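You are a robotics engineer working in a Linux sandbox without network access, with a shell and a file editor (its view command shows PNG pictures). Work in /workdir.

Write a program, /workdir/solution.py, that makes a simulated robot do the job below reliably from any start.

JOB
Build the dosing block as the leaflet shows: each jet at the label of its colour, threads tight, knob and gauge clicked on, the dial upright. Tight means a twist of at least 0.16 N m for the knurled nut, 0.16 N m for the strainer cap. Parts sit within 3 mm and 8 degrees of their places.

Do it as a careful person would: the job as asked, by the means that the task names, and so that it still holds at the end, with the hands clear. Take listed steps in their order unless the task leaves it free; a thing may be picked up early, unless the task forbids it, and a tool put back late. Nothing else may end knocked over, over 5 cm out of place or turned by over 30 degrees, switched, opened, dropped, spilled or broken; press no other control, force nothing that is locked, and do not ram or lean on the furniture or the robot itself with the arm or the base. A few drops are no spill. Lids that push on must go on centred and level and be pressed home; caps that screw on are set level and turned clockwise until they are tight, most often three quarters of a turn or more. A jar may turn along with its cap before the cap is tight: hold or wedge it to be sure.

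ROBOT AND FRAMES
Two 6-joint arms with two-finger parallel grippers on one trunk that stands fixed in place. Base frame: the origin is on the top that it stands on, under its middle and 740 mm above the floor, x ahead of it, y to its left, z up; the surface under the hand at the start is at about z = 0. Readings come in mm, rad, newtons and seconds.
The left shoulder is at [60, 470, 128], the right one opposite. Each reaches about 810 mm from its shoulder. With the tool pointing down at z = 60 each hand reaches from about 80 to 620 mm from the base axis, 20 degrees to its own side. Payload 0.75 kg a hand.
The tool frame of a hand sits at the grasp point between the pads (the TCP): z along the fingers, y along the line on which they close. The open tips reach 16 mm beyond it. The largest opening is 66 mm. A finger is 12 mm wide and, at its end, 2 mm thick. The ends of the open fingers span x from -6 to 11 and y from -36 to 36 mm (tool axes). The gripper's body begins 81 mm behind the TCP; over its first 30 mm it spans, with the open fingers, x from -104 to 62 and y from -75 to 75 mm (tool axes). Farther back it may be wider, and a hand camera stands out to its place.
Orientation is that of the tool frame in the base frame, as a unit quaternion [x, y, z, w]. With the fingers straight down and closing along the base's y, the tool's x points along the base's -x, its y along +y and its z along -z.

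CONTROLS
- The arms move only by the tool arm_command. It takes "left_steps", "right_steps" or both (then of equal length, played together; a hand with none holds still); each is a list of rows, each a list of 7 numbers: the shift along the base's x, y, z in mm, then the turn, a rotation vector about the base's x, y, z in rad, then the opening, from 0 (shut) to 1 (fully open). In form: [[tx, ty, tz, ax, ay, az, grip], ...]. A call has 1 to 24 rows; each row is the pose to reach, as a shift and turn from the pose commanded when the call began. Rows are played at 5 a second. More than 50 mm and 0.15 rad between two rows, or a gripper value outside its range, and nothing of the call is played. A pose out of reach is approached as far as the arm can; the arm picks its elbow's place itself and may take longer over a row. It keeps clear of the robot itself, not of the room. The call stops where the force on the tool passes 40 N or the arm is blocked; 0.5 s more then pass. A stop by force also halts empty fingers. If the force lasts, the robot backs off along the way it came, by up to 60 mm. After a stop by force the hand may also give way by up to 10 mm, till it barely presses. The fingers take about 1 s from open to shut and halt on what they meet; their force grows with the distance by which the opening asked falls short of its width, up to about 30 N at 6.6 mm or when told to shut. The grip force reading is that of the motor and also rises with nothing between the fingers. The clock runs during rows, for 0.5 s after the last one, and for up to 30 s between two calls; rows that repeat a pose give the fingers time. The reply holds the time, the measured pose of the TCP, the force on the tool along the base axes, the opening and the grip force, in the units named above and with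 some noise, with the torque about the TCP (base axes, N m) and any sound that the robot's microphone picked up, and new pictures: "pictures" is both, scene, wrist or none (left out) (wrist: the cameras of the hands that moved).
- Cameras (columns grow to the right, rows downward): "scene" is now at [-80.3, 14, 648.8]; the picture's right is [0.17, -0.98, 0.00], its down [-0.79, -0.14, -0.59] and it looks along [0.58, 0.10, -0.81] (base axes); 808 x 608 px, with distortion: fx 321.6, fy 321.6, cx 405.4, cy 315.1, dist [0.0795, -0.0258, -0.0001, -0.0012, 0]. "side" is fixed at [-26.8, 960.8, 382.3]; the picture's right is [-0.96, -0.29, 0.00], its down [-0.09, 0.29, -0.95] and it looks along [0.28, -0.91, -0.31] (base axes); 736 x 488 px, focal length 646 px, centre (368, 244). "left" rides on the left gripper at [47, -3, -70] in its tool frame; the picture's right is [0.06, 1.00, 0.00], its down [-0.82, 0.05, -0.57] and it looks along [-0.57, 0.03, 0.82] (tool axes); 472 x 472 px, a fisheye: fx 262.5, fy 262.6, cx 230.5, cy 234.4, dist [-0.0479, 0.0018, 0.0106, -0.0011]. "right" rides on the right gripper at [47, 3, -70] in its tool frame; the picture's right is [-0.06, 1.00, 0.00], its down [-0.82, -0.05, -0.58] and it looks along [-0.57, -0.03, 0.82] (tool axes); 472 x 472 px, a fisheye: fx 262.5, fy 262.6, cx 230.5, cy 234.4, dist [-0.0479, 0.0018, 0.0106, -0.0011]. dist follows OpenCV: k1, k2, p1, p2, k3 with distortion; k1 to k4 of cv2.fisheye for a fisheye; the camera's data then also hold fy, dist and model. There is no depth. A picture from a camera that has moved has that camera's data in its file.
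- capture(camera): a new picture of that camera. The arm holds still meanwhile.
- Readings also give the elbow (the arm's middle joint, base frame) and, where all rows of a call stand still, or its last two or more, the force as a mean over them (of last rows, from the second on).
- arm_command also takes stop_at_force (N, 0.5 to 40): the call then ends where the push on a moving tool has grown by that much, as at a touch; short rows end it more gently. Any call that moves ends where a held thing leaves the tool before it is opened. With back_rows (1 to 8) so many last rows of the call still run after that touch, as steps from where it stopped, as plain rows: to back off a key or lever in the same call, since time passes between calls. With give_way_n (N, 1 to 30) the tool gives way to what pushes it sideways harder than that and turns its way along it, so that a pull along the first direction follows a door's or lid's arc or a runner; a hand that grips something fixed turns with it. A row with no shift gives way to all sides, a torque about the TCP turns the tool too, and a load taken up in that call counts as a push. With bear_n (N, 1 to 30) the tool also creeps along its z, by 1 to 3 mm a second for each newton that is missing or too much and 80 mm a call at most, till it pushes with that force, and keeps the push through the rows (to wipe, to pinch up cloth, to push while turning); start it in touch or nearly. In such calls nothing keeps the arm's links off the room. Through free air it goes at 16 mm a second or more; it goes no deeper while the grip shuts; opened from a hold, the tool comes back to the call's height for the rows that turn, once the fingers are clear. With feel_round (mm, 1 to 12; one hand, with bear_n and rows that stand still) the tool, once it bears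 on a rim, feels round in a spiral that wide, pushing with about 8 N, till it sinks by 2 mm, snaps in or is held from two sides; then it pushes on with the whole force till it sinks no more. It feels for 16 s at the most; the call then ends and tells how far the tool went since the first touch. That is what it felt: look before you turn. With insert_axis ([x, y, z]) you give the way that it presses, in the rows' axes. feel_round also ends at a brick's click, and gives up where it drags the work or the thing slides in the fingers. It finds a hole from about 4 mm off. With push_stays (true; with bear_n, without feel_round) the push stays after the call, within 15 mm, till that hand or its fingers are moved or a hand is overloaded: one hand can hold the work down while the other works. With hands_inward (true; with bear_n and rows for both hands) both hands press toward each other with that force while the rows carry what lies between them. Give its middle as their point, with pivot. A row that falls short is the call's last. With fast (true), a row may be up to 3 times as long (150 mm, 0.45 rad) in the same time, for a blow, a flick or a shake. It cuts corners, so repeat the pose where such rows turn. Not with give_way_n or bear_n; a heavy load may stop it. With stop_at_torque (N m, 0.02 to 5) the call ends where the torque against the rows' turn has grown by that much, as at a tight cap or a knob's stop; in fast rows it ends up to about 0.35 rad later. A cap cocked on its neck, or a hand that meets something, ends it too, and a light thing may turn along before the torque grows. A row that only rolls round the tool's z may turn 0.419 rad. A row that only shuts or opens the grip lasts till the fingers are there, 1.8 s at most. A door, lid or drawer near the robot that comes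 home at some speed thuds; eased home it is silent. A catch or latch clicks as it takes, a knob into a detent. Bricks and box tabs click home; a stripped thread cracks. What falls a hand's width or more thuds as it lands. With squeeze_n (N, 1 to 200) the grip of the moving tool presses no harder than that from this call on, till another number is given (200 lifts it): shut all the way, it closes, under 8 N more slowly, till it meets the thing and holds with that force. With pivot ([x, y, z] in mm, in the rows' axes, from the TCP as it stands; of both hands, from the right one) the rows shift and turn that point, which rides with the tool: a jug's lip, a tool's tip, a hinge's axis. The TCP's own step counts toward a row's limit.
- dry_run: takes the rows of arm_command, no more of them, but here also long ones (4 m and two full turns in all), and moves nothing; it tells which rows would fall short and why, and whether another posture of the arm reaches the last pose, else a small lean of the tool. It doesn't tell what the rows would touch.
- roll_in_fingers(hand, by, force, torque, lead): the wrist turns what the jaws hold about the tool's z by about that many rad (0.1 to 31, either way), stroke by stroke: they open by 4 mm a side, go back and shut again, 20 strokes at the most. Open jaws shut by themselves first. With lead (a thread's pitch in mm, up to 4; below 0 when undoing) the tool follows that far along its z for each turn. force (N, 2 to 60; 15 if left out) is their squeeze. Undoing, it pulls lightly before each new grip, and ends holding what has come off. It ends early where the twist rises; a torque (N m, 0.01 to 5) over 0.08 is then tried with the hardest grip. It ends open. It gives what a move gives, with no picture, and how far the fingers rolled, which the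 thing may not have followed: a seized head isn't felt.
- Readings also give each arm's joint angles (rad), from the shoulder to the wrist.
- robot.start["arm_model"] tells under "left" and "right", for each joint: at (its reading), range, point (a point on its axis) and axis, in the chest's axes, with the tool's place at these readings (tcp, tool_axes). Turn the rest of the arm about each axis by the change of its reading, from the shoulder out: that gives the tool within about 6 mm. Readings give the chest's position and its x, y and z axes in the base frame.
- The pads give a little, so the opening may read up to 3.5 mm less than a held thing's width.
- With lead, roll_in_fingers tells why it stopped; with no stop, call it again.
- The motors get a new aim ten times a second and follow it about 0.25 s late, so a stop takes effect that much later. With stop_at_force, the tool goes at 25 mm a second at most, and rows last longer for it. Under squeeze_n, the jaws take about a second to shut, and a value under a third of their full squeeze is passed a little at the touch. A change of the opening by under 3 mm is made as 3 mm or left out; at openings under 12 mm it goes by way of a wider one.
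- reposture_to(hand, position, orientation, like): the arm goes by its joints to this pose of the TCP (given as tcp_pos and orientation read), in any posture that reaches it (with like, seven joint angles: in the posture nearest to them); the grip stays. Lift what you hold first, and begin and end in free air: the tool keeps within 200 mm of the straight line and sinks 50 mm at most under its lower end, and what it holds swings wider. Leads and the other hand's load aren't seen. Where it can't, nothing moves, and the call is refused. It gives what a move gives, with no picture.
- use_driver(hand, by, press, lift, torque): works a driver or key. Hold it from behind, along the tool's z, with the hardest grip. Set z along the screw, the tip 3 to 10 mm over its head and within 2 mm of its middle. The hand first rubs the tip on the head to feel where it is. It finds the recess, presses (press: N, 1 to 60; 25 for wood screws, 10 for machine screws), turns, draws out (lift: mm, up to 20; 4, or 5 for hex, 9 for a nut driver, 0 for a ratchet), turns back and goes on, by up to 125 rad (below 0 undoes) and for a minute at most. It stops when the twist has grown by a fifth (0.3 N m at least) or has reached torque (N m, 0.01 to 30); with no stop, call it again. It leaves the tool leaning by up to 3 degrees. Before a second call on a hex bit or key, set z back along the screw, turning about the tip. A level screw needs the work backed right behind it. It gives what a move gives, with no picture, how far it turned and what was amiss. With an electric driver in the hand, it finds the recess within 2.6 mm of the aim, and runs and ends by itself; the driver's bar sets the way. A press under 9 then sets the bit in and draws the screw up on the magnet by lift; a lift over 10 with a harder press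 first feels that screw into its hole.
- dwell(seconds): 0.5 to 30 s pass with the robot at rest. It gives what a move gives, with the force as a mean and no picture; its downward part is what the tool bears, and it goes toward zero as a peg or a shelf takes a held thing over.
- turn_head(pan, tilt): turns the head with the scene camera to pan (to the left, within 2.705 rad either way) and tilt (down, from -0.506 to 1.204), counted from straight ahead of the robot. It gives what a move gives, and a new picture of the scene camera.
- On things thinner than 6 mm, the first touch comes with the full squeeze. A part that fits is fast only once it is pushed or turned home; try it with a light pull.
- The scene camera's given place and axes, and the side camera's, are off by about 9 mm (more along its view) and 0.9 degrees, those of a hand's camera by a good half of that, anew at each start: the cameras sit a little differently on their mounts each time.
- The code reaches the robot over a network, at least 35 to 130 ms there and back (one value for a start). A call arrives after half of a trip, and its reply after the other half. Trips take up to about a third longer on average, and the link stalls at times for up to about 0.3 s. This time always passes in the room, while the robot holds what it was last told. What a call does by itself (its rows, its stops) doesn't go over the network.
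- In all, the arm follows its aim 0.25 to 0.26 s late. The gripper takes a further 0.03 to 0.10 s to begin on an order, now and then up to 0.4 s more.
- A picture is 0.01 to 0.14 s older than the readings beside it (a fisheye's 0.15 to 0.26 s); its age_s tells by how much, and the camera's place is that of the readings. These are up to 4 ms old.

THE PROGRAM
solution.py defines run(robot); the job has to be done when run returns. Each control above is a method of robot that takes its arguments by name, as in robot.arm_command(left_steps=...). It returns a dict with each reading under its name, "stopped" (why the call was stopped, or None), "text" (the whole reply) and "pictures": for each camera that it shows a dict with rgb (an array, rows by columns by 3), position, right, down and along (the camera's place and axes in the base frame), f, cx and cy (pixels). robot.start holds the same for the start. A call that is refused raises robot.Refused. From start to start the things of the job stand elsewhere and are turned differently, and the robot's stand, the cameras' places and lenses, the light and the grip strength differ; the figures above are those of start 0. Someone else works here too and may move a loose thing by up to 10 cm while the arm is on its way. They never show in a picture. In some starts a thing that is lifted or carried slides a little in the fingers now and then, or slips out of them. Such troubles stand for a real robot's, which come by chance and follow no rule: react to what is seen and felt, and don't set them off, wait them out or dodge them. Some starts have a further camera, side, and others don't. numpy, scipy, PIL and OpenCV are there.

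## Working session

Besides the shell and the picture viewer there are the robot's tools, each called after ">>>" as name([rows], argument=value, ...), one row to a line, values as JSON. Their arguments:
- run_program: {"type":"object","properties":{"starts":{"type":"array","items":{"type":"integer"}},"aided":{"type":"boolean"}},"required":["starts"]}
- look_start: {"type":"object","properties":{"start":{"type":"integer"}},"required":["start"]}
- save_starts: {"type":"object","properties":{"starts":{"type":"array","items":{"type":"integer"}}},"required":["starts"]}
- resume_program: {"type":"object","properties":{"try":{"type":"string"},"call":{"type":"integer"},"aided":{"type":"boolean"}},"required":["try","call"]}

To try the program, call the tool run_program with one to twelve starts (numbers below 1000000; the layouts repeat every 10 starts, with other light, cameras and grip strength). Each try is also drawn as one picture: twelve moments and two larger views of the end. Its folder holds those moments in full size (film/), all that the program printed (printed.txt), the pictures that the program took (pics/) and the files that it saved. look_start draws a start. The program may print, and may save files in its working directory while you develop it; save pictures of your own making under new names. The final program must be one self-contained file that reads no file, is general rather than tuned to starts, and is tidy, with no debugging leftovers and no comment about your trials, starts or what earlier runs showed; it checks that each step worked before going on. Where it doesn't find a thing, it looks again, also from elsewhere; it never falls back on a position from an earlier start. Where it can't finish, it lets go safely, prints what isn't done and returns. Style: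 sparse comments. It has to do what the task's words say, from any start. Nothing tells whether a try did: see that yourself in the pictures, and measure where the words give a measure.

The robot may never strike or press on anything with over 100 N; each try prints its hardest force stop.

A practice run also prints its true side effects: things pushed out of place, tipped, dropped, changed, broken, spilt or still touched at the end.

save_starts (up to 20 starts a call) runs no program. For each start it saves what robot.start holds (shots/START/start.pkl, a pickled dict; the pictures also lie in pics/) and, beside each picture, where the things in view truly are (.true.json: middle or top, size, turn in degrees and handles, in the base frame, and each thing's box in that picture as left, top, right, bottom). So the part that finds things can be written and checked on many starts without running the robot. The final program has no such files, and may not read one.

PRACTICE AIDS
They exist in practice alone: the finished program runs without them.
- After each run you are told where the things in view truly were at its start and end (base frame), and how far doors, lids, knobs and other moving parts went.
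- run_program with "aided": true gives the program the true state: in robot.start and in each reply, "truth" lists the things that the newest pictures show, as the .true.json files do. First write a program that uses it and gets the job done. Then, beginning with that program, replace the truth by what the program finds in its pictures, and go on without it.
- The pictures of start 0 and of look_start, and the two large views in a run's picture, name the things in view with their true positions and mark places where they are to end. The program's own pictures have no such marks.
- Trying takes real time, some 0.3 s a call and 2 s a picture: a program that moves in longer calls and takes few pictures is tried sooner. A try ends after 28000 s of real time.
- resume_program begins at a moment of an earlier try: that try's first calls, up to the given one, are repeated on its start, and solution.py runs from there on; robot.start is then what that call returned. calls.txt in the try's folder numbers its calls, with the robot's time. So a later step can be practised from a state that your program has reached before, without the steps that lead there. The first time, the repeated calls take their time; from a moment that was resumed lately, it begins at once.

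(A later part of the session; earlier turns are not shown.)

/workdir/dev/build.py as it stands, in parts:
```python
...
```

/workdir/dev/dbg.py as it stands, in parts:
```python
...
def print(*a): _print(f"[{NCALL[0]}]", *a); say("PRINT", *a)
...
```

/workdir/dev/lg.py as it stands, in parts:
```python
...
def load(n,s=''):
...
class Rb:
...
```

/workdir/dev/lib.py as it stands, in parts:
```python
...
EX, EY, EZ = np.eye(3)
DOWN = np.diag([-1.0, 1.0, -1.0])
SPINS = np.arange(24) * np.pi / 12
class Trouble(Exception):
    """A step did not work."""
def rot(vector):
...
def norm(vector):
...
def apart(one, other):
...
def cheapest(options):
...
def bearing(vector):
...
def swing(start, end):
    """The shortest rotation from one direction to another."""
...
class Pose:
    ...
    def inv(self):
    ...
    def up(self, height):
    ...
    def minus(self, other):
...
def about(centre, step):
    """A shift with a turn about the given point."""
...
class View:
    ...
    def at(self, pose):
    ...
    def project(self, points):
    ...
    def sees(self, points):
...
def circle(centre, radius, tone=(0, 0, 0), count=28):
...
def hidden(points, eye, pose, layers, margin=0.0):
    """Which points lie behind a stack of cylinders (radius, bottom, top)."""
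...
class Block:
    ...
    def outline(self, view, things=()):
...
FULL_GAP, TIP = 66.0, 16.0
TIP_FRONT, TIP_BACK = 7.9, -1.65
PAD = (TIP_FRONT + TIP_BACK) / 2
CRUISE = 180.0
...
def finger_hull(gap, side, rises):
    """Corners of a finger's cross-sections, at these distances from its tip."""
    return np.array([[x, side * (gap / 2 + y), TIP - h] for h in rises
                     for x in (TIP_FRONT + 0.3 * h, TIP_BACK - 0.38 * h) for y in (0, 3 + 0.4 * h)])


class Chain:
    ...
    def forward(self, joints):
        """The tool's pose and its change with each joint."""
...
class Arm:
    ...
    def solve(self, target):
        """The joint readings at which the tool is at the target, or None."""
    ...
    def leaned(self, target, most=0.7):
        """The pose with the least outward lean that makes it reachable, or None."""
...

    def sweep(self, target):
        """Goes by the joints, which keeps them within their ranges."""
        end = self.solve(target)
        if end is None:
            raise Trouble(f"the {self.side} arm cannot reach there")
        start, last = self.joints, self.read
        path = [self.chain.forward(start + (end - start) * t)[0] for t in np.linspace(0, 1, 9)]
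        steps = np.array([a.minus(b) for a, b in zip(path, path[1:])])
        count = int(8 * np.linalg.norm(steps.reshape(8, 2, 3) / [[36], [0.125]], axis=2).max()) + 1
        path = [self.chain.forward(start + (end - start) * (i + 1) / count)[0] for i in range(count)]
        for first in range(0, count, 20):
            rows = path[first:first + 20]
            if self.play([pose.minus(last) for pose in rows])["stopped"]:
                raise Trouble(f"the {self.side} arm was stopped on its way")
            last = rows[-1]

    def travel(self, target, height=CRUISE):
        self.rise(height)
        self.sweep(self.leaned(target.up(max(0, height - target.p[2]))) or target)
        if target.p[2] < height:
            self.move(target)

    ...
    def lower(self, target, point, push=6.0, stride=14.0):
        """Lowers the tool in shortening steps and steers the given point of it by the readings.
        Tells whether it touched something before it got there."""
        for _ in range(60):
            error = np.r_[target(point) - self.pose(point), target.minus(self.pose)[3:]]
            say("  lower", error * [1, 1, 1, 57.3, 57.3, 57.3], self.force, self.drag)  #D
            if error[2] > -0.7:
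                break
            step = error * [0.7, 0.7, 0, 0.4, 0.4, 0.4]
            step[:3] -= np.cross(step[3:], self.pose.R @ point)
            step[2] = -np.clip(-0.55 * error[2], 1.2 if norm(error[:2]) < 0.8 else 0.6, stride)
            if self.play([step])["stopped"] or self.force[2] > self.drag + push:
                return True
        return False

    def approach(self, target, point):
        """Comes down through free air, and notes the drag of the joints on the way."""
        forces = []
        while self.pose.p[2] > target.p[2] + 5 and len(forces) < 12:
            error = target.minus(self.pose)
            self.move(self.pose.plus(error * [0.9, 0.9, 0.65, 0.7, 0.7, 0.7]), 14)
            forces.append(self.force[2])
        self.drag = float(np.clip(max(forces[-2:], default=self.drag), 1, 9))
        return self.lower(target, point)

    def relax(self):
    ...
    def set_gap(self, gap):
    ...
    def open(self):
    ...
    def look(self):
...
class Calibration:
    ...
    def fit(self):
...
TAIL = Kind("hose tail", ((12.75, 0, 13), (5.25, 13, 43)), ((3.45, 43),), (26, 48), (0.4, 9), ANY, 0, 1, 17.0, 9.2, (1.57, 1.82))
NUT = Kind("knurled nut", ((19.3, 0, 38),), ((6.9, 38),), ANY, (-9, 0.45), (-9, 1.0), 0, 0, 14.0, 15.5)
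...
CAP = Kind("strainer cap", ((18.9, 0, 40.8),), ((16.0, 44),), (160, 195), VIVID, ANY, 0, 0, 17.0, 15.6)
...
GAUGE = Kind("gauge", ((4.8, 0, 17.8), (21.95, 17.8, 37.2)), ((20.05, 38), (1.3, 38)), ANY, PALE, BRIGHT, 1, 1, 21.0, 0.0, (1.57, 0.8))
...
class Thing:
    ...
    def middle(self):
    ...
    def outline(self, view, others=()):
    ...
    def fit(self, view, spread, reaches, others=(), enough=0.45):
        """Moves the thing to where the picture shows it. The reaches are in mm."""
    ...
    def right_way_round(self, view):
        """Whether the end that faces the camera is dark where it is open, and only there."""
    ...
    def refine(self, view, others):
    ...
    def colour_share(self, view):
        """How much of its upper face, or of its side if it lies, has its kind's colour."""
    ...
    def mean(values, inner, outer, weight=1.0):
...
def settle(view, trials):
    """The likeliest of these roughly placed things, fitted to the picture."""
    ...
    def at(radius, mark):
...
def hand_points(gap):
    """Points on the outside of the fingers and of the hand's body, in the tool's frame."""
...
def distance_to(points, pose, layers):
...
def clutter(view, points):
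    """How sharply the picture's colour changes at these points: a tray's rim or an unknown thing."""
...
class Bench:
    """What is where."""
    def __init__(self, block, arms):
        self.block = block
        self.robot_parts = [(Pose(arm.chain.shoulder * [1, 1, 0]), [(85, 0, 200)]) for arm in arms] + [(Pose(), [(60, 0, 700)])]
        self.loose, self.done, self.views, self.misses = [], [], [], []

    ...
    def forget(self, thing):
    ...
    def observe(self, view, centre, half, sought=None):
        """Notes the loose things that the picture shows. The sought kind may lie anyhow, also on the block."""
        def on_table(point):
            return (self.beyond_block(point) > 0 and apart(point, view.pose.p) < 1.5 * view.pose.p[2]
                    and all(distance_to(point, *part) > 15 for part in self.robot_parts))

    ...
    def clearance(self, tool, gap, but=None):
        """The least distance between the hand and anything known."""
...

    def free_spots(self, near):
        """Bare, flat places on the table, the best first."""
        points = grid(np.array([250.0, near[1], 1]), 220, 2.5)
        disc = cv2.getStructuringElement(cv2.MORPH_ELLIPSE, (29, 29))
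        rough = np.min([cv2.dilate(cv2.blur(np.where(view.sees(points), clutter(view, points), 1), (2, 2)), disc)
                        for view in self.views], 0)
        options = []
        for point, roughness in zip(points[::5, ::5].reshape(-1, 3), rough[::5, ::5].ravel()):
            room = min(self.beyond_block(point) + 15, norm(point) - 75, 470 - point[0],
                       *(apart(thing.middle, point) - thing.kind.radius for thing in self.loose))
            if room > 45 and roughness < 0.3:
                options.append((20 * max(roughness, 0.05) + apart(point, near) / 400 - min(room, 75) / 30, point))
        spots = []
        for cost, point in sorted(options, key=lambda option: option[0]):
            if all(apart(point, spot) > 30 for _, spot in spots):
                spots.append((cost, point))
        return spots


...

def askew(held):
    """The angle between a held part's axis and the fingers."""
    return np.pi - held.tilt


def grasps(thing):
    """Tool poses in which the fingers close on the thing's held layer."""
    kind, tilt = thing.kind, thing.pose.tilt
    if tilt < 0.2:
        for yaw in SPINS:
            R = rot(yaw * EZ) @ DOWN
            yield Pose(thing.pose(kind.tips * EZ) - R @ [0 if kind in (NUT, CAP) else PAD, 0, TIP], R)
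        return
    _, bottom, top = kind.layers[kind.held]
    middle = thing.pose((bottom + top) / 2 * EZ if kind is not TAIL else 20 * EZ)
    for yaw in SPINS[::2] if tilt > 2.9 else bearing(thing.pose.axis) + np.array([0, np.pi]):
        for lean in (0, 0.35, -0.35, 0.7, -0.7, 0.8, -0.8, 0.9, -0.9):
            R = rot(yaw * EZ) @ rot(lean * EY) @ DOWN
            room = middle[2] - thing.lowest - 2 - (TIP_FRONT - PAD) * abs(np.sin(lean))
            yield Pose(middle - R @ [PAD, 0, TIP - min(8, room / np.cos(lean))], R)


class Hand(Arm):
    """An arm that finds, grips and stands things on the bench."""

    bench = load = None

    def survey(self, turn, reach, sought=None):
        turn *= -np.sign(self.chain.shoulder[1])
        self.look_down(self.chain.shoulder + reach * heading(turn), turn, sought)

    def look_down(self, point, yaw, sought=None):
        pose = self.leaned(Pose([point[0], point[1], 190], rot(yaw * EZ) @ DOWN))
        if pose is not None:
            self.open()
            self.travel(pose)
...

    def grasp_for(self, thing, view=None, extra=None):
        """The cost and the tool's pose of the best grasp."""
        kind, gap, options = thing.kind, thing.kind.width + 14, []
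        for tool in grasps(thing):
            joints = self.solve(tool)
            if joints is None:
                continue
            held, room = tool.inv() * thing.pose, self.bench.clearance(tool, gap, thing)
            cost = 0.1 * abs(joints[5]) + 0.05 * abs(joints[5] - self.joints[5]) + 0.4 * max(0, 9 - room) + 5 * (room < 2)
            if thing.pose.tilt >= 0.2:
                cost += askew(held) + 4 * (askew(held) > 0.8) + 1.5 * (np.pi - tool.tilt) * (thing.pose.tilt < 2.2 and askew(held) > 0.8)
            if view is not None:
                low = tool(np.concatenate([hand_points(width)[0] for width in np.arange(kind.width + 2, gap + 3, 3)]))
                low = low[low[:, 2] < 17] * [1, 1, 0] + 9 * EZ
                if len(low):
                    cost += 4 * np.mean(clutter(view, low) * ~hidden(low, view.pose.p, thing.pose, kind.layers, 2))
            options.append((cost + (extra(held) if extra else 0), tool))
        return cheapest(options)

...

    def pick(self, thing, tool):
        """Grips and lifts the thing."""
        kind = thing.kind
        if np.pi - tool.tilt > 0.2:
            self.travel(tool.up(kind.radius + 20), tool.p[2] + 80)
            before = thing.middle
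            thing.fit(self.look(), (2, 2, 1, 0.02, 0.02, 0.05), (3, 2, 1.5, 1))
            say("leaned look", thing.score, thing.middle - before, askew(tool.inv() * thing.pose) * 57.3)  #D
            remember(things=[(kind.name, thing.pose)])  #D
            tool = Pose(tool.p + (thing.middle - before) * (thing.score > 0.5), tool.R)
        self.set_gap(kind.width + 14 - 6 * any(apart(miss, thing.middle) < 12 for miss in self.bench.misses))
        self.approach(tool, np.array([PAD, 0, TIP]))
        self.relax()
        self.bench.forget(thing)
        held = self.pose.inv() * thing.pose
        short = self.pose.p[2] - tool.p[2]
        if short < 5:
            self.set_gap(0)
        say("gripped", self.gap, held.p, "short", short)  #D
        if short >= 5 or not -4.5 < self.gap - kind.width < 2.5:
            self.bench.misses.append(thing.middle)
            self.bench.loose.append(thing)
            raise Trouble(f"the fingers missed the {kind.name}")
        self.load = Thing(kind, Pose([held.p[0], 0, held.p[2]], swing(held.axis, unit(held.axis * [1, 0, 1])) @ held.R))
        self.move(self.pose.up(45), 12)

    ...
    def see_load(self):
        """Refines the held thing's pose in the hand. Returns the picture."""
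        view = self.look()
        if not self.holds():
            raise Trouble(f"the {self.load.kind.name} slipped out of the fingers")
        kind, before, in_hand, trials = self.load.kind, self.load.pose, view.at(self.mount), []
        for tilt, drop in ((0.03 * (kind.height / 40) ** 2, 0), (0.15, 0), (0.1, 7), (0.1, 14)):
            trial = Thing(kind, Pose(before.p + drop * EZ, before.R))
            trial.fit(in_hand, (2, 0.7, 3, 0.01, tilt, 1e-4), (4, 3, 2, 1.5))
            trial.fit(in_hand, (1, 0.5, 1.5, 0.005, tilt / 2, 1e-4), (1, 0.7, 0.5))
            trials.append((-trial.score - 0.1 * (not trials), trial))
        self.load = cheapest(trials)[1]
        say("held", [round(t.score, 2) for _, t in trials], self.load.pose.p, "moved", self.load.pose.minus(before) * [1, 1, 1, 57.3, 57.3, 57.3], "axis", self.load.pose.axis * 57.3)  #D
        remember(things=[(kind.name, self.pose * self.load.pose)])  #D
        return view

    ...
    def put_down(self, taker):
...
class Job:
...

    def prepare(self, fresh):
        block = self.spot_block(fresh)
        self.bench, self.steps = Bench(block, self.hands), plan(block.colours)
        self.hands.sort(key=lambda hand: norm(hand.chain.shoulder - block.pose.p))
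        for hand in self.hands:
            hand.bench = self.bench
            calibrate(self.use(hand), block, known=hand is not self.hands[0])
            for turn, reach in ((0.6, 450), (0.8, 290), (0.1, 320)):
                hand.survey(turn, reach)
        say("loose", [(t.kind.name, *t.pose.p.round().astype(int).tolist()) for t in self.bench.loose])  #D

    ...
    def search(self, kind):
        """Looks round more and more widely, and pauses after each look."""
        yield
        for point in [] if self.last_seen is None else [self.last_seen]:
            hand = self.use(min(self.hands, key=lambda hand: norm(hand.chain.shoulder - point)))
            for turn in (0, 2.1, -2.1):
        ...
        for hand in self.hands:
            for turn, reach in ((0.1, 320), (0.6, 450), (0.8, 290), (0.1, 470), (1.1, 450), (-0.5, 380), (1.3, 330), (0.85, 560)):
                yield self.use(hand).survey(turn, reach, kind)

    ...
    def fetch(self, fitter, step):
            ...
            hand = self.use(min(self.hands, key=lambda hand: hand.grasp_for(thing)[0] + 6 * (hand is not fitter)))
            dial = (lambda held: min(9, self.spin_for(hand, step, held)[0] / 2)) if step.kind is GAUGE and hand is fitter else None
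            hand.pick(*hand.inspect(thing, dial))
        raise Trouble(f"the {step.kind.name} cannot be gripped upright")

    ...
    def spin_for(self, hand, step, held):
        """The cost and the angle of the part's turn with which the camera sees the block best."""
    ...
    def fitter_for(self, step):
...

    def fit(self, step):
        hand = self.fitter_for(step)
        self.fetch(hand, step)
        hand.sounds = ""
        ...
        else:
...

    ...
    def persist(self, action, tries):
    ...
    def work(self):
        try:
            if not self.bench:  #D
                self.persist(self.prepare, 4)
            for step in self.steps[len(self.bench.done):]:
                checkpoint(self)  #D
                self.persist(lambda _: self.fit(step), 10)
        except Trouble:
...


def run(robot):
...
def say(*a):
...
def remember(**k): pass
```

```bash
cd /workdir/dev; grep -a ROW ../runs/022_start29/say.txt | cut -c9-; grep -av -e ROW -e "every row" ../runs/022_start29/say.txt | sed -n '1p;30p;50p' | cut -c1-420; cat > t4.py <<'E'
from lg import *
import pickle
for s in range(10):
    st=pickle.load(open(f'/workdir/shots/{s}/start.pkl','rb'))
    print(s,list(st['pictures']),end='; ')
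st=pickle.load(open(f'/workdir/shots/0/start.pkl','rb'))
a=st['pictures']['side']['rgb']; b=st['pictures']['scene']['rgb']
cv2.imwrite('/tmp/a.png',np.hstack([np.pad(a,((0,120),(0,0),(0,0))),b])[...,::-1])
E
python t4.py
```

```text
30 0 0 90:X(2.89) 105:X(2.85) 120:X(2.81) 135:X(2.77) 150:ok(2.73) 165:ok(2.69) 180:ok(2.64)
30 0 0.2 90:X(2.79) 105:X(2.75) 120:X(2.71) 135:ok(2.66) 150:ok(2.62) 165:ok(2.57) 180:ok(2.52)
30 0 0.4 90:X(2.7) 105:X(2.66) 120:X(2.61) 135:ok(2.56) 150:ok(2.51) 165:ok(2.46) 180:ok(2.41)
30 1.57 0 90:X(2.89) 105:X(2.85) 120:X(2.81) 135:X(2.77) 150:X(2.73) 165:X(2.69) 180:ok(2.64)
30 1.57 0.2 90:X(2.79) 105:X(2.75) 120:X(2.71) 135:X(2.66) 150:X(2.62) 165:ok(2.57) 180:ok(2.52)
30 1.57 0.4 90:X(2.7) 105:X(2.66) 120:X(2.61) 135:X(2.56) 150:ok(2.51) 165:ok(2.46) 180:ok(2.41)
30 3.0 0 90:X(-) 105:X(-) 120:X(-) 135:X(-) 150:ok(-) 165:ok(-) 180:ok(-)
30 3.0 0.2 90:X(-) 105:X(-) 120:X(-) 135:ok(-) 150:ok(-) 165:ok(-) 180:ok(-)
30 3.0 0.4 90:X(-) 105:X(-) 120:X(-) 135:ok(-) 150:ok(-) 165:ok(-) 180:ok(-)
60 0 0 90:X(2.8) 105:X(2.77) 120:X(2.74) 135:ok(2.7) 150:ok(2.67) 165:ok(2.63) 180:ok(2.58)
60 0 0.2 90:X(2.73) 105:X(2.69) 120:X(2.65) 135:ok(2.61) 150:ok(2.56) 165:ok(2.52) 180:ok(2.47)
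60 0 0.4 90:X(2.65) 105:X(2.61) 120:X(2.56) 135:ok(2.51) 150:ok(2.47) 165:ok(2.42) 180:ok(2.37)
60 1.57 0 90:X(2.8) 105:X(2.77) 120:X(2.74) 135:X(2.7) 150:X(2.67) 165:ok(2.63) 180:ok(2.58)
60 1.57 0.2 90:X(2.73) 105:X(2.69) 120:X(2.65) 135:X(2.61) 150:X(2.56) 165:ok(2.52) 180:ok(2.47)
60 1.57 0.4 90:X(2.65) 105:X(2.61) 120:X(2.56) 135:X(2.51) 150:ok(2.47) 165:ok(2.42) 180:ok(2.37)
60 3.0 0 90:X(-) 105:X(-) 120:X(-) 135:ok(-) 150:ok(-) 165:ok(-) 180:ok(-)
60 3.0 0.2 90:X(-) 105:X(-) 120:X(-) 135:ok(-) 150:ok(-) 165:ok(-) 180:ok(-)
60 3.0 0.4 90:X(-) 105:X(-) 120:X(-) 135:ok(-) 150:ok(-) 165:ok(-) 180:ok(-)
110 0 0 90:ok(2.66) 105:ok(2.63) 120:ok(2.6) 135:ok(2.57) 150:ok(2.54) 165:ok(2.5) 180:ok(2.47)
110 0 0.2 90:ok(2.59) 105:ok(2.56) 120:ok(2.53) 135:ok(2.49) 150:ok(2.45) 165:ok(2.41) 180:ok(2.37)
110 0 0.4 90:ok(2.54) 105:ok(2.5) 120:ok(2.46) 135:ok(2.41) 150:ok(2.37) 165:ok(2.32) 180:ok(2.28)
110 1.57 0 90:X(2.66) 105:ok(2.63) 120:ok(2.6) 135:ok(2.57) 150:ok(2.54) 165:ok(2.5) 180:ok(2.47)
110 1.57 0.2 90:X(2.59) 105:ok(2.56) 120:ok(2.53) 135:ok(2.49) 150:ok(2.45) 165:ok(2.41) 180:ok(2.37)
110 1.57 0.4 90:X(2.54) 105:ok(2.5) 120:ok(2.46) 135:ok(2.41) 150:ok(2.37) 165:ok(2.32) 180:ok(2.28)
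110 3.0 0 90:ok(-) 105:ok(-) 120:ok(-) 135:ok(-) 150:ok(-) 165:ok(-) 180:ok(-)
110 3.0 0.2 90:ok(-) 105:ok(-) 120:ok(-) 135:ok(-) 150:ok(-) 165:ok(-) 180:ok(-)
110 3.0 0.4 90:ok(-) 105:ok(-) 120:ok(-) 135:ok(-) 150:ok(-) 165:ok(-) 180:ok(-)
[0] PRINT {'stopped': None, 'text': "left hand would fall short: row 1 (row 1: the arm would meet the robot's body; short by 60.0 mm and 0.0 rad; no clear posture reaches the last pose from here)", 'left hand would fall short': "row 1 (row 1: the arm would meet the robot's body; short by 60.0 mm and 0.0 rad; no clear posture reaches the last pose from here)", 'truth': [{'name': 'dosing block', 'centre': [301.0, 109.0
[0] 30 3.0 0 135 left hand would fall short: row 1 (row 1: the arm would meet the robot's body; short by 19.0 mm and 0.209 rad; no clear posture reaches the last pose from here; it does with the tool turned by [-0.262, 0.035, 0.0] rad about the base axes)
[0] 60 1.57 0 150 left hand would fall short: row 1 (row 1: the arm would meet the robot's body; short by 13.0 mm and 0.087 rad; no clear posture reaches the last pose from here; it does with the tool turned by [0.0, 0.524, 0.0] rad about the base axes)
0 ['scene', 'right', 'left', 'side']; 1 ['scene', 'right', 'left', 'side']; 2 ['scene', 'right', 'left', 'side']; 3 ['scene', 'right', 'left', 'side']; 4 ['scene', 'right', 'left', 'side']; 5 ['scene', 'right', 'left', 'side']; 6 ['scene', 'right', 'left', 'side']; 7 ['scene', 'right', 'left', 'side']; 8 ['scene', 'right', 'left', 'side']; 9 ['scene', 'right', 'left', 'side']; 
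```

View /tmp/a.png

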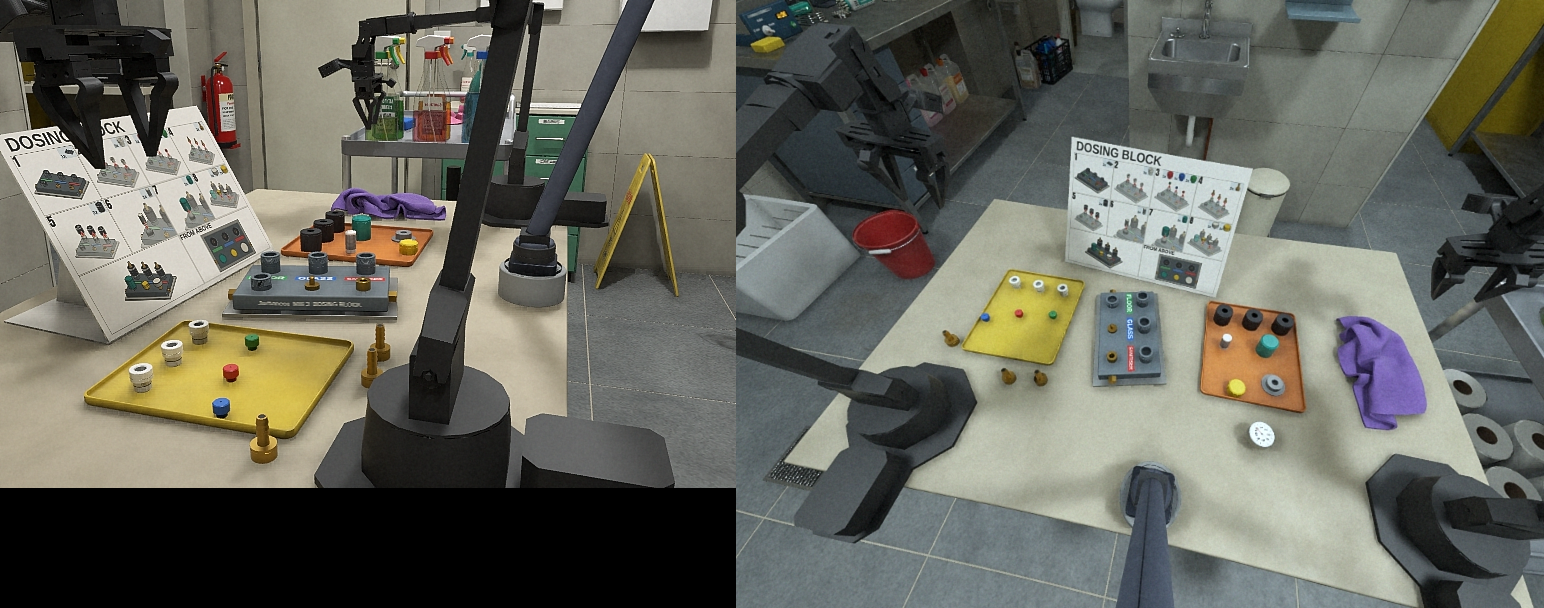

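```bash
cd /workdir/dev; python - <<'E'
def edit(f,*pairs):
    s=open(f).read()
    for a,b in pairs:
        assert s.count(a)==1,(f,a,s.count(a))
        s=s.replace(a,b)
    open(f,'w').write(s)
def between(f,a,b):
    s=open(f).read(); i=s.index(a); return s[i:s.index(b,i)]
edit('p2_arm.py',
("""    \"\"\"Corners of a finger's cross-sections, at these distances from its tip.\"\"\"
    return np.array([[x, side * (gap / 2 + y), TIP - h] for h in rises
                     for x in (TIP_FRONT + 0.3 * h, TIP_BACK - 0.38 * h) for y in (0, 3 + 0.4 * h)])""",
"""    \"\"\"Points round a finger's cross-sections, at these distances from its tip.\"\"\"
    return np.array([[x, side * (gap / 2 + y), TIP - h] for h in rises
                     for x in np.linspace(TIP_FRONT + 0.3 * h, TIP_BACK - 0.38 * h, 4) for y in (0, 3 + 0.4 * h)])"""),
(between('p2_arm.py','    def sweep(self','    def travel('),
'''    def path(self, target, count):
        """The poses on the way there by the joints, which keeps them within their ranges."""
        end = self.solve(target)
        if end is None:
            raise Trouble(f"the {self.side} arm cannot reach there")
        return [self.chain.forward(joints)[0] for joints in np.linspace(self.joints, end, count + 1)]

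    def sweep(self, target):
        path, last = self.path(target, 8), self.read
        steps = np.array([a.minus(b) for a, b in zip(path, path[1:])])
        path = self.path(target, int(8 * np.linalg.norm(steps.reshape(8, 2, 3) / [[36], [0.125]], axis=2).max()) + 1)
        for first in range(1, len(path), 20):
            rows = path[first:first + 20]
            if self.play([pose.minus(last) for pose in rows])["stopped"]:
                raise Trouble(f"the {self.side} arm was stopped on its way")
            last = rows[-1]

    def reaches(self, target, gap):
        """Whether the tool can come down to the target without meeting the robot itself."""
        above = self.leaned(target.up(max(40, self.pose.p[2] - target.p[2]))) or target
        steps = [pose.minus(self.read) for pose in self.path(above, 4)[1:]] + [self.error(target.up(-2))]
        rows = [[*map(float, step), min(1.0, gap / FULL_GAP)] for step in steps]
        return "fall short" not in self.robot.dry_run(**{self.side + "_steps": rows})["text"]

'''),
("""            forces.append(self.force[2])
""","""            forces.append(self.force[2])
            if self.force[2] > 17:
                return True
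"""),
("""            if error[2] > -0.7:
                break
""","""            if error[2] > -0.7 or "out of reach" in self.reply["text"] and count > 8:
                break
"""),
("""        for _ in range(60):
            error = np.r_[target(point)""","""        for count in range(60):
            error = np.r_[target(point)"""),
)
edit('p4_job.py',
("[(85, 0, 200)]) for arm","[(108, 0, 100)]) for arm"),
("distance_to(point, *part) > 15","distance_to(point, *part) > 0"),
("""    def free_spots(self""",'''    def clear_above(self, tool, gap):
        while self.clearance(tool, gap) < 10 and tool.p[2] < CRUISE:
            tool = tool.up(8)
        return tool

    def free_spots(self'''),
(between('p4_job.py','    if tilt < 0.2:\n        for yaw in SPINS','    _, bottom, top = kind.layers[kind.held]'),
'''    if tilt < 0.2:
        for yaw, lean in itertools.product(SPINS, (0, 0.17, -0.17, 0.35, -0.35) if awkward else (0,)):
            R = rot(yaw * EZ) @ rot(lean * EY) @ DOWN
            tips = kind.tips + (kind.height - 8 - kind.tips) * abs(lean) / 0.45
            yield Pose(thing.pose(tips * EZ) - R @ [0 if kind in (NUT, CAP) else PAD, 0, TIP], R)
        return
'''),
("def grasps(thing):","def grasps(thing, awkward):"),
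("    bench = load = None\n","    bench = load = None\n    liking = 0.0  # the angle of the last joint at which it prefers to grip\n"),
(between('p4_job.py','    def grasp_for(self','    def pick(self'),
'''    def hover(self, thing, R):
        pose = Pose([*thing.middle[:2], max(76, thing.middle[2] + thing.kind.height / 2 + 48)], R)
        return self.leaned(self.bench.clear_above(pose, FULL_GAP))

    def rate(self, thing, tool, view):
        """The cost of a grasp."""
        kind, gap, joints = thing.kind, thing.kind.width + 14, self.solve(tool)
        if joints is None:
            return np.inf
        slant, room = askew(tool.inv() * thing.pose), self.bench.clearance(tool, gap, thing)
        cost = 0.1 * abs(joints[5] - self.liking) + 0.05 * abs(joints[5] - self.joints[5])
        cost += 0.4 * max(0, 9 - room) + 5 * (room < 2)
        if thing.pose.tilt < 0.2:
            cost += 4 * (np.pi - tool.tilt)
        else:
            cost += slant + (slant > 0.8) * (4 + 1.5 * (np.pi - tool.tilt) * (thing.pose.tilt < 2.2))
        if view is not None:
            low = tool(np.concatenate([hand_points(width)[0] for width in np.arange(kind.width + 2, gap + 3, 3)]))
            low = low[low[:, 2] < 17] * [1, 1, 0] + 9 * EZ
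            if len(low):
                cost += 4 * np.mean(clutter(view, low) * ~hidden(low, view.pose.p, thing.pose, kind.layers, 2))
        return cost

    def grasp_for(self, thing, view=None, extra=lambda held: 0):
        """The cost and the tool's pose of the best grasp. With a view, it is also tried in a dry run."""
        if self.hover(thing, rot(bearing(thing.middle - self.chain.shoulder) * EZ) @ DOWN) is None:
            return np.inf, None
        options = []
        for awkward in (False, True):
            rated = [(self.rate(thing, tool, view), tool) for tool in grasps(thing, awkward)]
            options = sorted(((cost + extra(tool.inv() * thing.pose), tool) for cost, tool in rated if cost < np.inf),
                             key=lambda option: option[0])
            if not awkward and thing.pose.tilt < 0.2 and cheapest(rated)[0] > 2:
                continue
            for cost, tool in options[:40 if awkward else 4]:
                if view is None or self.reaches(tool, thing.kind.width + 14):
                    return cost, tool
        return np.inf, None

    def recognise(self, thing, view):
        """The thing as a close picture shows it, or another of its kind, or None."""
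        kind = thing.kind
        self.bench.forget(thing)
        seen = [other for other in self.bench.observe(view, thing.middle, 120, kind) if other.kind is kind]
        if not seen:
            seen = [other for other in settle(view, [Thing(kind, thing.pose)])
                    if other.merit > 0.48 and other.colour_share(view) > 0.25 and other.right_way_round(view)]
            self.bench.loose += seen
        return min(seen, key=lambda other: apart(other.middle, thing.middle), default=None)

    def inspect(self, thing, extra):
        """Looks at a loose thing from close above. Returns it as seen, and its grasp."""
        kind, tool = thing.kind, self.grasp_for(thing)[1]
        for attempt in range(4):
            hover = tool and self.hover(thing, swing(tool.axis, -EZ) @ tool.R)
            if hover is None:
                self.bench.forget(thing)
                self.bench.misses.append(thing.middle)
                raise Trouble(f"the {self.side} hand cannot get at the {kind.name}")
            if attempt and apart(thing.middle, self.pose.p) < 14 and (attempt > 2 or abs(tool.minus(self.pose)[5]) < 0.6):
                return thing, tool
            self.open()
            self.travel(hover, hover.p[2] if apart(hover.p, self.pose.p) < 15 else CRUISE)
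            view = self.look()
            thing = self.recognise(thing, view)
            if thing is None:
                break
            thing.refine(view, self.bench.loose)
            tool = self.grasp_for(thing, view, extra)[1]
            say("seen", kind.name, thing.pose.p, thing.pose.tilt * 57.3, thing.score, bearing(thing.pose.R[:, 0]) * 57.3)  #D
            remember(things=[(kind.name, thing.pose)])  #D
        raise Trouble(f"the {kind.name} is not where it was seen")

'''),
("""        kind = thing.kind
        if np.pi - tool.tilt > 0.2:
""","""        kind = thing.kind
        self.set_gap(kind.width + 14 - 6 * any(apart(miss, thing.middle) < 12 for miss in self.bench.misses))
        if np.pi - tool.tilt > 0.2:
"""),
("""        self.set_gap(kind.width + 14 - 6 * any(apart(miss, thing.middle) < 12 for miss in self.bench.misses))
        self.approach(""","""        self.approach("""),
(between('p4_job.py','        kind, before, in_hand, trials = self.load.kind','        say("held"'),
'''        kind, before, in_hand = self.load.kind, self.load.pose, view.at(self.mount)
        radius, bottom, top = kind.layers[kind.held]
        around = in_hand.project(before(np.r_[circle((bottom - 8) * EZ, radius + 7).points, circle(top * EZ, radius + 7).points]))
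        in_hand.free = cv2.fillConvexPoly(view.free.copy(), cv2.convexHull(around.round().astype(np.int32)), 1)
        trials, expected = [], None
        for aside, drop, tilt in SLIDES:
            trial = Thing(kind, about(np.array([PAD, 0, TIP - 5]), np.array([aside, 0, drop, 0, tilt, 0])) * before)
            play = 0.04 if tilt else 0.03 * (kind.height / 40) ** 2
            trial.fit(in_hand, (2, 0.7, 3, 0.01, play, 1e-4), (3, 2.5, 2, 1.5))
            trial.fit(in_hand, (1, 0.5, 1.5, 0.005, play / 2, 1e-4), (1, 0.7, 0.5))
            shown = in_hand.sees(trial.outline(in_hand).points).sum()
            expected = expected or max(shown, 1)
            trials.append((0.06 * (bool(trials) + bool(tilt)) - trial.score * min(1, shown / expected), trial))
        self.load = cheapest(trials)[1]
'''),
("""def askew(held):""","""SLIDES = ((0, 0, 0), (0, 6, 0), (0, 12, 0), (3.5, 0, 0), (-3.5, 0, 0), (0, 0, 0.17), (0, 0, -0.17), (0, 0, 0.38), (0, 0, -0.38))


def askew(held):"""),
("(1.1, 450), (-0.5, 380), (1.3, 330)","(1.1, 450), (-0.1, 400), (1.3, 330)"),
("""            dial = (lambda held: min(9, self.spin_for(hand, step, held)[0] / 2)) if step.kind is GAUGE and hand is fitter else None
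            hand.pick(*hand.inspect(thing, dial))
""","""            turned = step.kind is GAUGE and hand is fitter
            hand.pick(*hand.inspect(thing, lambda held: turned and min(9, self.spin_for(hand, step, held)[0] / 2)))
"""),
("""    def fit(self, step):
        hand = self.fitter_for(step)
""","""    def fit(self, step, attempt):
        hand = self.fitter_for(step)
        for other in self.hands:
            other.liking = 1.3 * ((attempt + 1) % 3 - 1)
        if hand.load and attempt % 2 == 0:
            hand.put_down(hand)
"""),
("lambda _: self.fit(step), 10)","functools.partial(self.fit, step), 12)"),
("""            if not self.bench:  #D
                self.persist(self.prepare, 4)
""","""            self.persist(self.prepare, 4)
"""),
("""    def prepare(self, fresh):
""","""    def prepare(self, fresh):
        if self.bench and not fresh:  #D
            return  #D
"""),
)
E
grep -n "Thing(kind, thing.pose)" p4_job.py; python build.py lib; cat > t4.py <<'E'
from lg import *
import lib,time; lib.VERBOSE=False
F=[]
for st in (20,22,24,25,27):
    L=load(21,f'start{st}')
    for r in L[1:]:
        for s in('left','right'):
            a=r['args'].get(s+'_steps')
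            if a and a[-1][2]<-6 and abs(a[-1][2])>norm(a[-1][:2]) and len(a)<6 and abs(a[0][2])<=14.01: F.append((r[s+'_ft_force'][2],st,r['n']))
print(len(F),sorted(F)[-12:])
L=load(21,'start29'); h=Hand(Rb(L[0]),'left'); h2=Hand(Rb(L[0]),'right')
b=Block(Pose([301,109,0],rot(.1*EZ)),('red','green','blue')); h.bench=Bench(b,[h,h2])
for p in ((190,461),(180,470),(200,470),(215,470),(170,262),(130,350)):
    t=Thing(TAIL,Pose([*p,0])); t0=time.time(); c,tool=h.grasp_for(t); print(p,round(c,2),tool.p,tool.axis,bearing(tool.R[:,0])*57.3,round(h.bench.clearance(tool,24.5,t),1),round(time.time()-t0,2))
E
python t4.py
```

```text
211:            seen = [other for other in settle(view, [Thing(kind, thing.pose)])
1683 lines
412 [(4.6, 24, 396), (4.6, 27, 69), (4.6, 27, 162), (4.8, 20, 811), (4.8, 22, 205), (4.9, 24, 351), (5.0, 24, 208), (5.0, 27, 289), (5.7, 24, 891), (5.9, 27, 243), (12.6, 27, 241), (35.4, 27, 242)]
(190, 461) 0.69 [195.79 461.    39.04] [-0.17  0.   -0.99] 180.01325905069513 9.7 0.73
(180, 470) 1.74 [188.42 470.    44.96] [-0.34  0.   -0.94] 180.01325905069513 8.2 0.75
(200, 470) 1.6 [203.12 470.    33.  ] [ 0.  0. -1.] 180.01325905069513 5.0 0.12
(215, 470) 0.43 [211.98 469.19  33.  ] [ 0.  0. -1.] 15.001104920891263 14.0 0.12
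(170, 262) 0.01 [171.56 259.29  33.  ] [ 0.  0. -1.] 120.00883936713011 59.4 0.13
(130, 350) 1.6 [131.56 347.29  33.  ] [ 0.  0. -1.] 120.00883936713011 5.0 0.12
```

```bash
cd /workdir/dev; ls; wc -l p*.py dbg.py; cat build.py; cat xs.py; cat dbg.py
```

```text
a6.py
ba0.py
ba1.py
bh.py
bh_new.py
build.py
cam.py
dbg.py
ev.py
fing.py
fing2.py
hs.py
kin.py
km.py
km2.py
lg.py
lib.py
mkheld.py
old_p4.txt
p1_vision.py
p2_arm.py
p3_parts.py
p4_job.py
poses4.pkl
res.sh
rg.sh
sh1.py
sh2.py
sh3.py
stiff.py
t1.py
t2.py
t3.py
t4.py
v1.py
x1.py
x2.py
x3.py
x4.py
xbase.py
xr.py
xs.py
  378 p1_vision.py
  344 p2_arm.py
  255 p3_parts.py
  706 p4_job.py
   62 dbg.py
 1745 total
import sys,re,glob
# build.py [final|debug] [extra files...]
mode=sys.argv[1]; src=''.join(open(f).read() for f in sorted(glob.glob('/workdir/dev/p[0-9]_*.py')))
if mode=='final':
    src=''.join(l for l in src.splitlines(True) if not l.rstrip().endswith('#D'))
    open('/workdir/solution.py','w').write(src)
else:
    lib=src+'\nnp.set_printoptions(suppress=True,linewidth=220,precision=2)\ndef say(*a):\n    if VERBOSE: print(*[np.round(x,2) if isinstance(x,(float,np.ndarray)) else x for x in a])\nVERBOSE=True\ndef remember(**k): pass\n'
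    open('/workdir/dev/lib.py','w').write(lib)
    if mode=='debug':
        extra=[open(f).read() for f in sys.argv[2:]]
        open('/workdir/solution.py','w').write(src+'\n\n'+'\n'.join(extra)+open('/workdir/dev/dbg.py').read())
print(len(src.splitlines()),'lines')
SAVE=True
LOUD=1


# ---- debugging
import pickle, time, traceback, zlib
np.set_printoptions(suppress=True, linewidth=220, precision=2)
LOG = []
NCALL = [0]
def say(*a):
    if isinstance(a[0], str) and len(a[0]) - len(a[0].lstrip()) > globals().get("LOUD", 0): return
    with open("say.txt", "a") as f: _print(f"[{NCALL[0]}]", *[np.round(x, 2) if isinstance(x, (float, np.ndarray)) else x for x in a], file=f)
import builtins; _print = builtins.print
def print(*a): _print(f"[{NCALL[0]}]", *a); say("PRINT", *a)
class Spy:
    def __init__(s, robot): s._r = robot; s.start = robot.start; s.Refused = robot.Refused; s.keep("start", {}, robot.start)
    def keep(s, name, k, r):
        r2 = dict(r); r2["pictures"] = {n: dict(p, rgb=cv2.imencode(".png", p["rgb"])[1]) for n, p in (r.get("pictures") or {}).items()}
        LOG.append(dict(r2, call=name, args=k, n=NCALL[0]))
    def __getattr__(s, name):
        def f(**k):
            r = getattr(s._r, name)(**k); NCALL[0] += 1; s.keep(name, k, r)
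            if r.get("stopped"): say("STOPPED", r["stopped"])
            if "out of reach" in r.get("text", ""): say("SHORT")
            return r
        return f
def remember(**k): LOG[-1].update({n: copy.deepcopy(v) for n, v in k.items()})
def plain(x):
    if isinstance(x, Pose): return ("Pose", x.p, x.R)
    if isinstance(x, dict): return {k: plain(v) for k, v in x.items()}
    if isinstance(x, (list, tuple)): return [plain(v) for v in x]
    return x
_look = Arm.look
def look(self):
    v = _look(self); remember(side=self.side, cam=v.pose, tool=self.pose, mount=self.mount, gain=self.gain, errors=self.errors); return v
Arm.look = look
class Freezer(pickle.Pickler):
    def persistent_id(s, o):
        if isinstance(o, type) and o.__module__ == Pose.__module__: return ("class", o.__name__)
        if isinstance(o, Kind): return ("kind", o.name)
        if isinstance(o, Step): return ("step", [x is o for x in s.job.steps].index(True), s.job.block.colours)
        if isinstance(o, Spy): return ("robot",)
        if isinstance(o, dict) and "text" in o and "pictures" in o: return ("reply",)
class Thawer(pickle.Unpickler):
    def persistent_load(s, p):
        if p[0] == "class": return globals()[p[1]]
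        if p[0] == "kind": return [k for k in KINDS if k.name == p[1]][0]
        if p[0] == "step":
            s.steps = s.steps or plan(p[2]); return s.steps[p[1]]
        return s.robot if p[0] == "robot" else s.robot.start
def checkpoint(job):
    if not globals().get("SAVE"): return
    with open(f"state_{NCALL[0]}.pkl", "wb") as f:
        p = Freezer(f); p.job = job; p.dump(job)
    say("checkpoint", len(job.bench.done))
def restore(robot, path):
    t = Thawer(open(path, "rb")); t.robot, t.steps = robot, None; job = t.load(); job.steps = t.steps or plan(job.block.colours)
    NCALL[0] = int(path.split("_")[-1][:-4]); return job
_run = run
def run(robot):
    t = time.time()
    try: _run(Spy(robot))
    except Exception: print(traceback.format_exc())
    pickle.dump(plain(LOG), open("log.pkl", "wb")); print("calls", NCALL[0], "real", round(time.time() - t), "cpu", round(time.process_time()), "sim", LOG[-1].get("time_s"))
```

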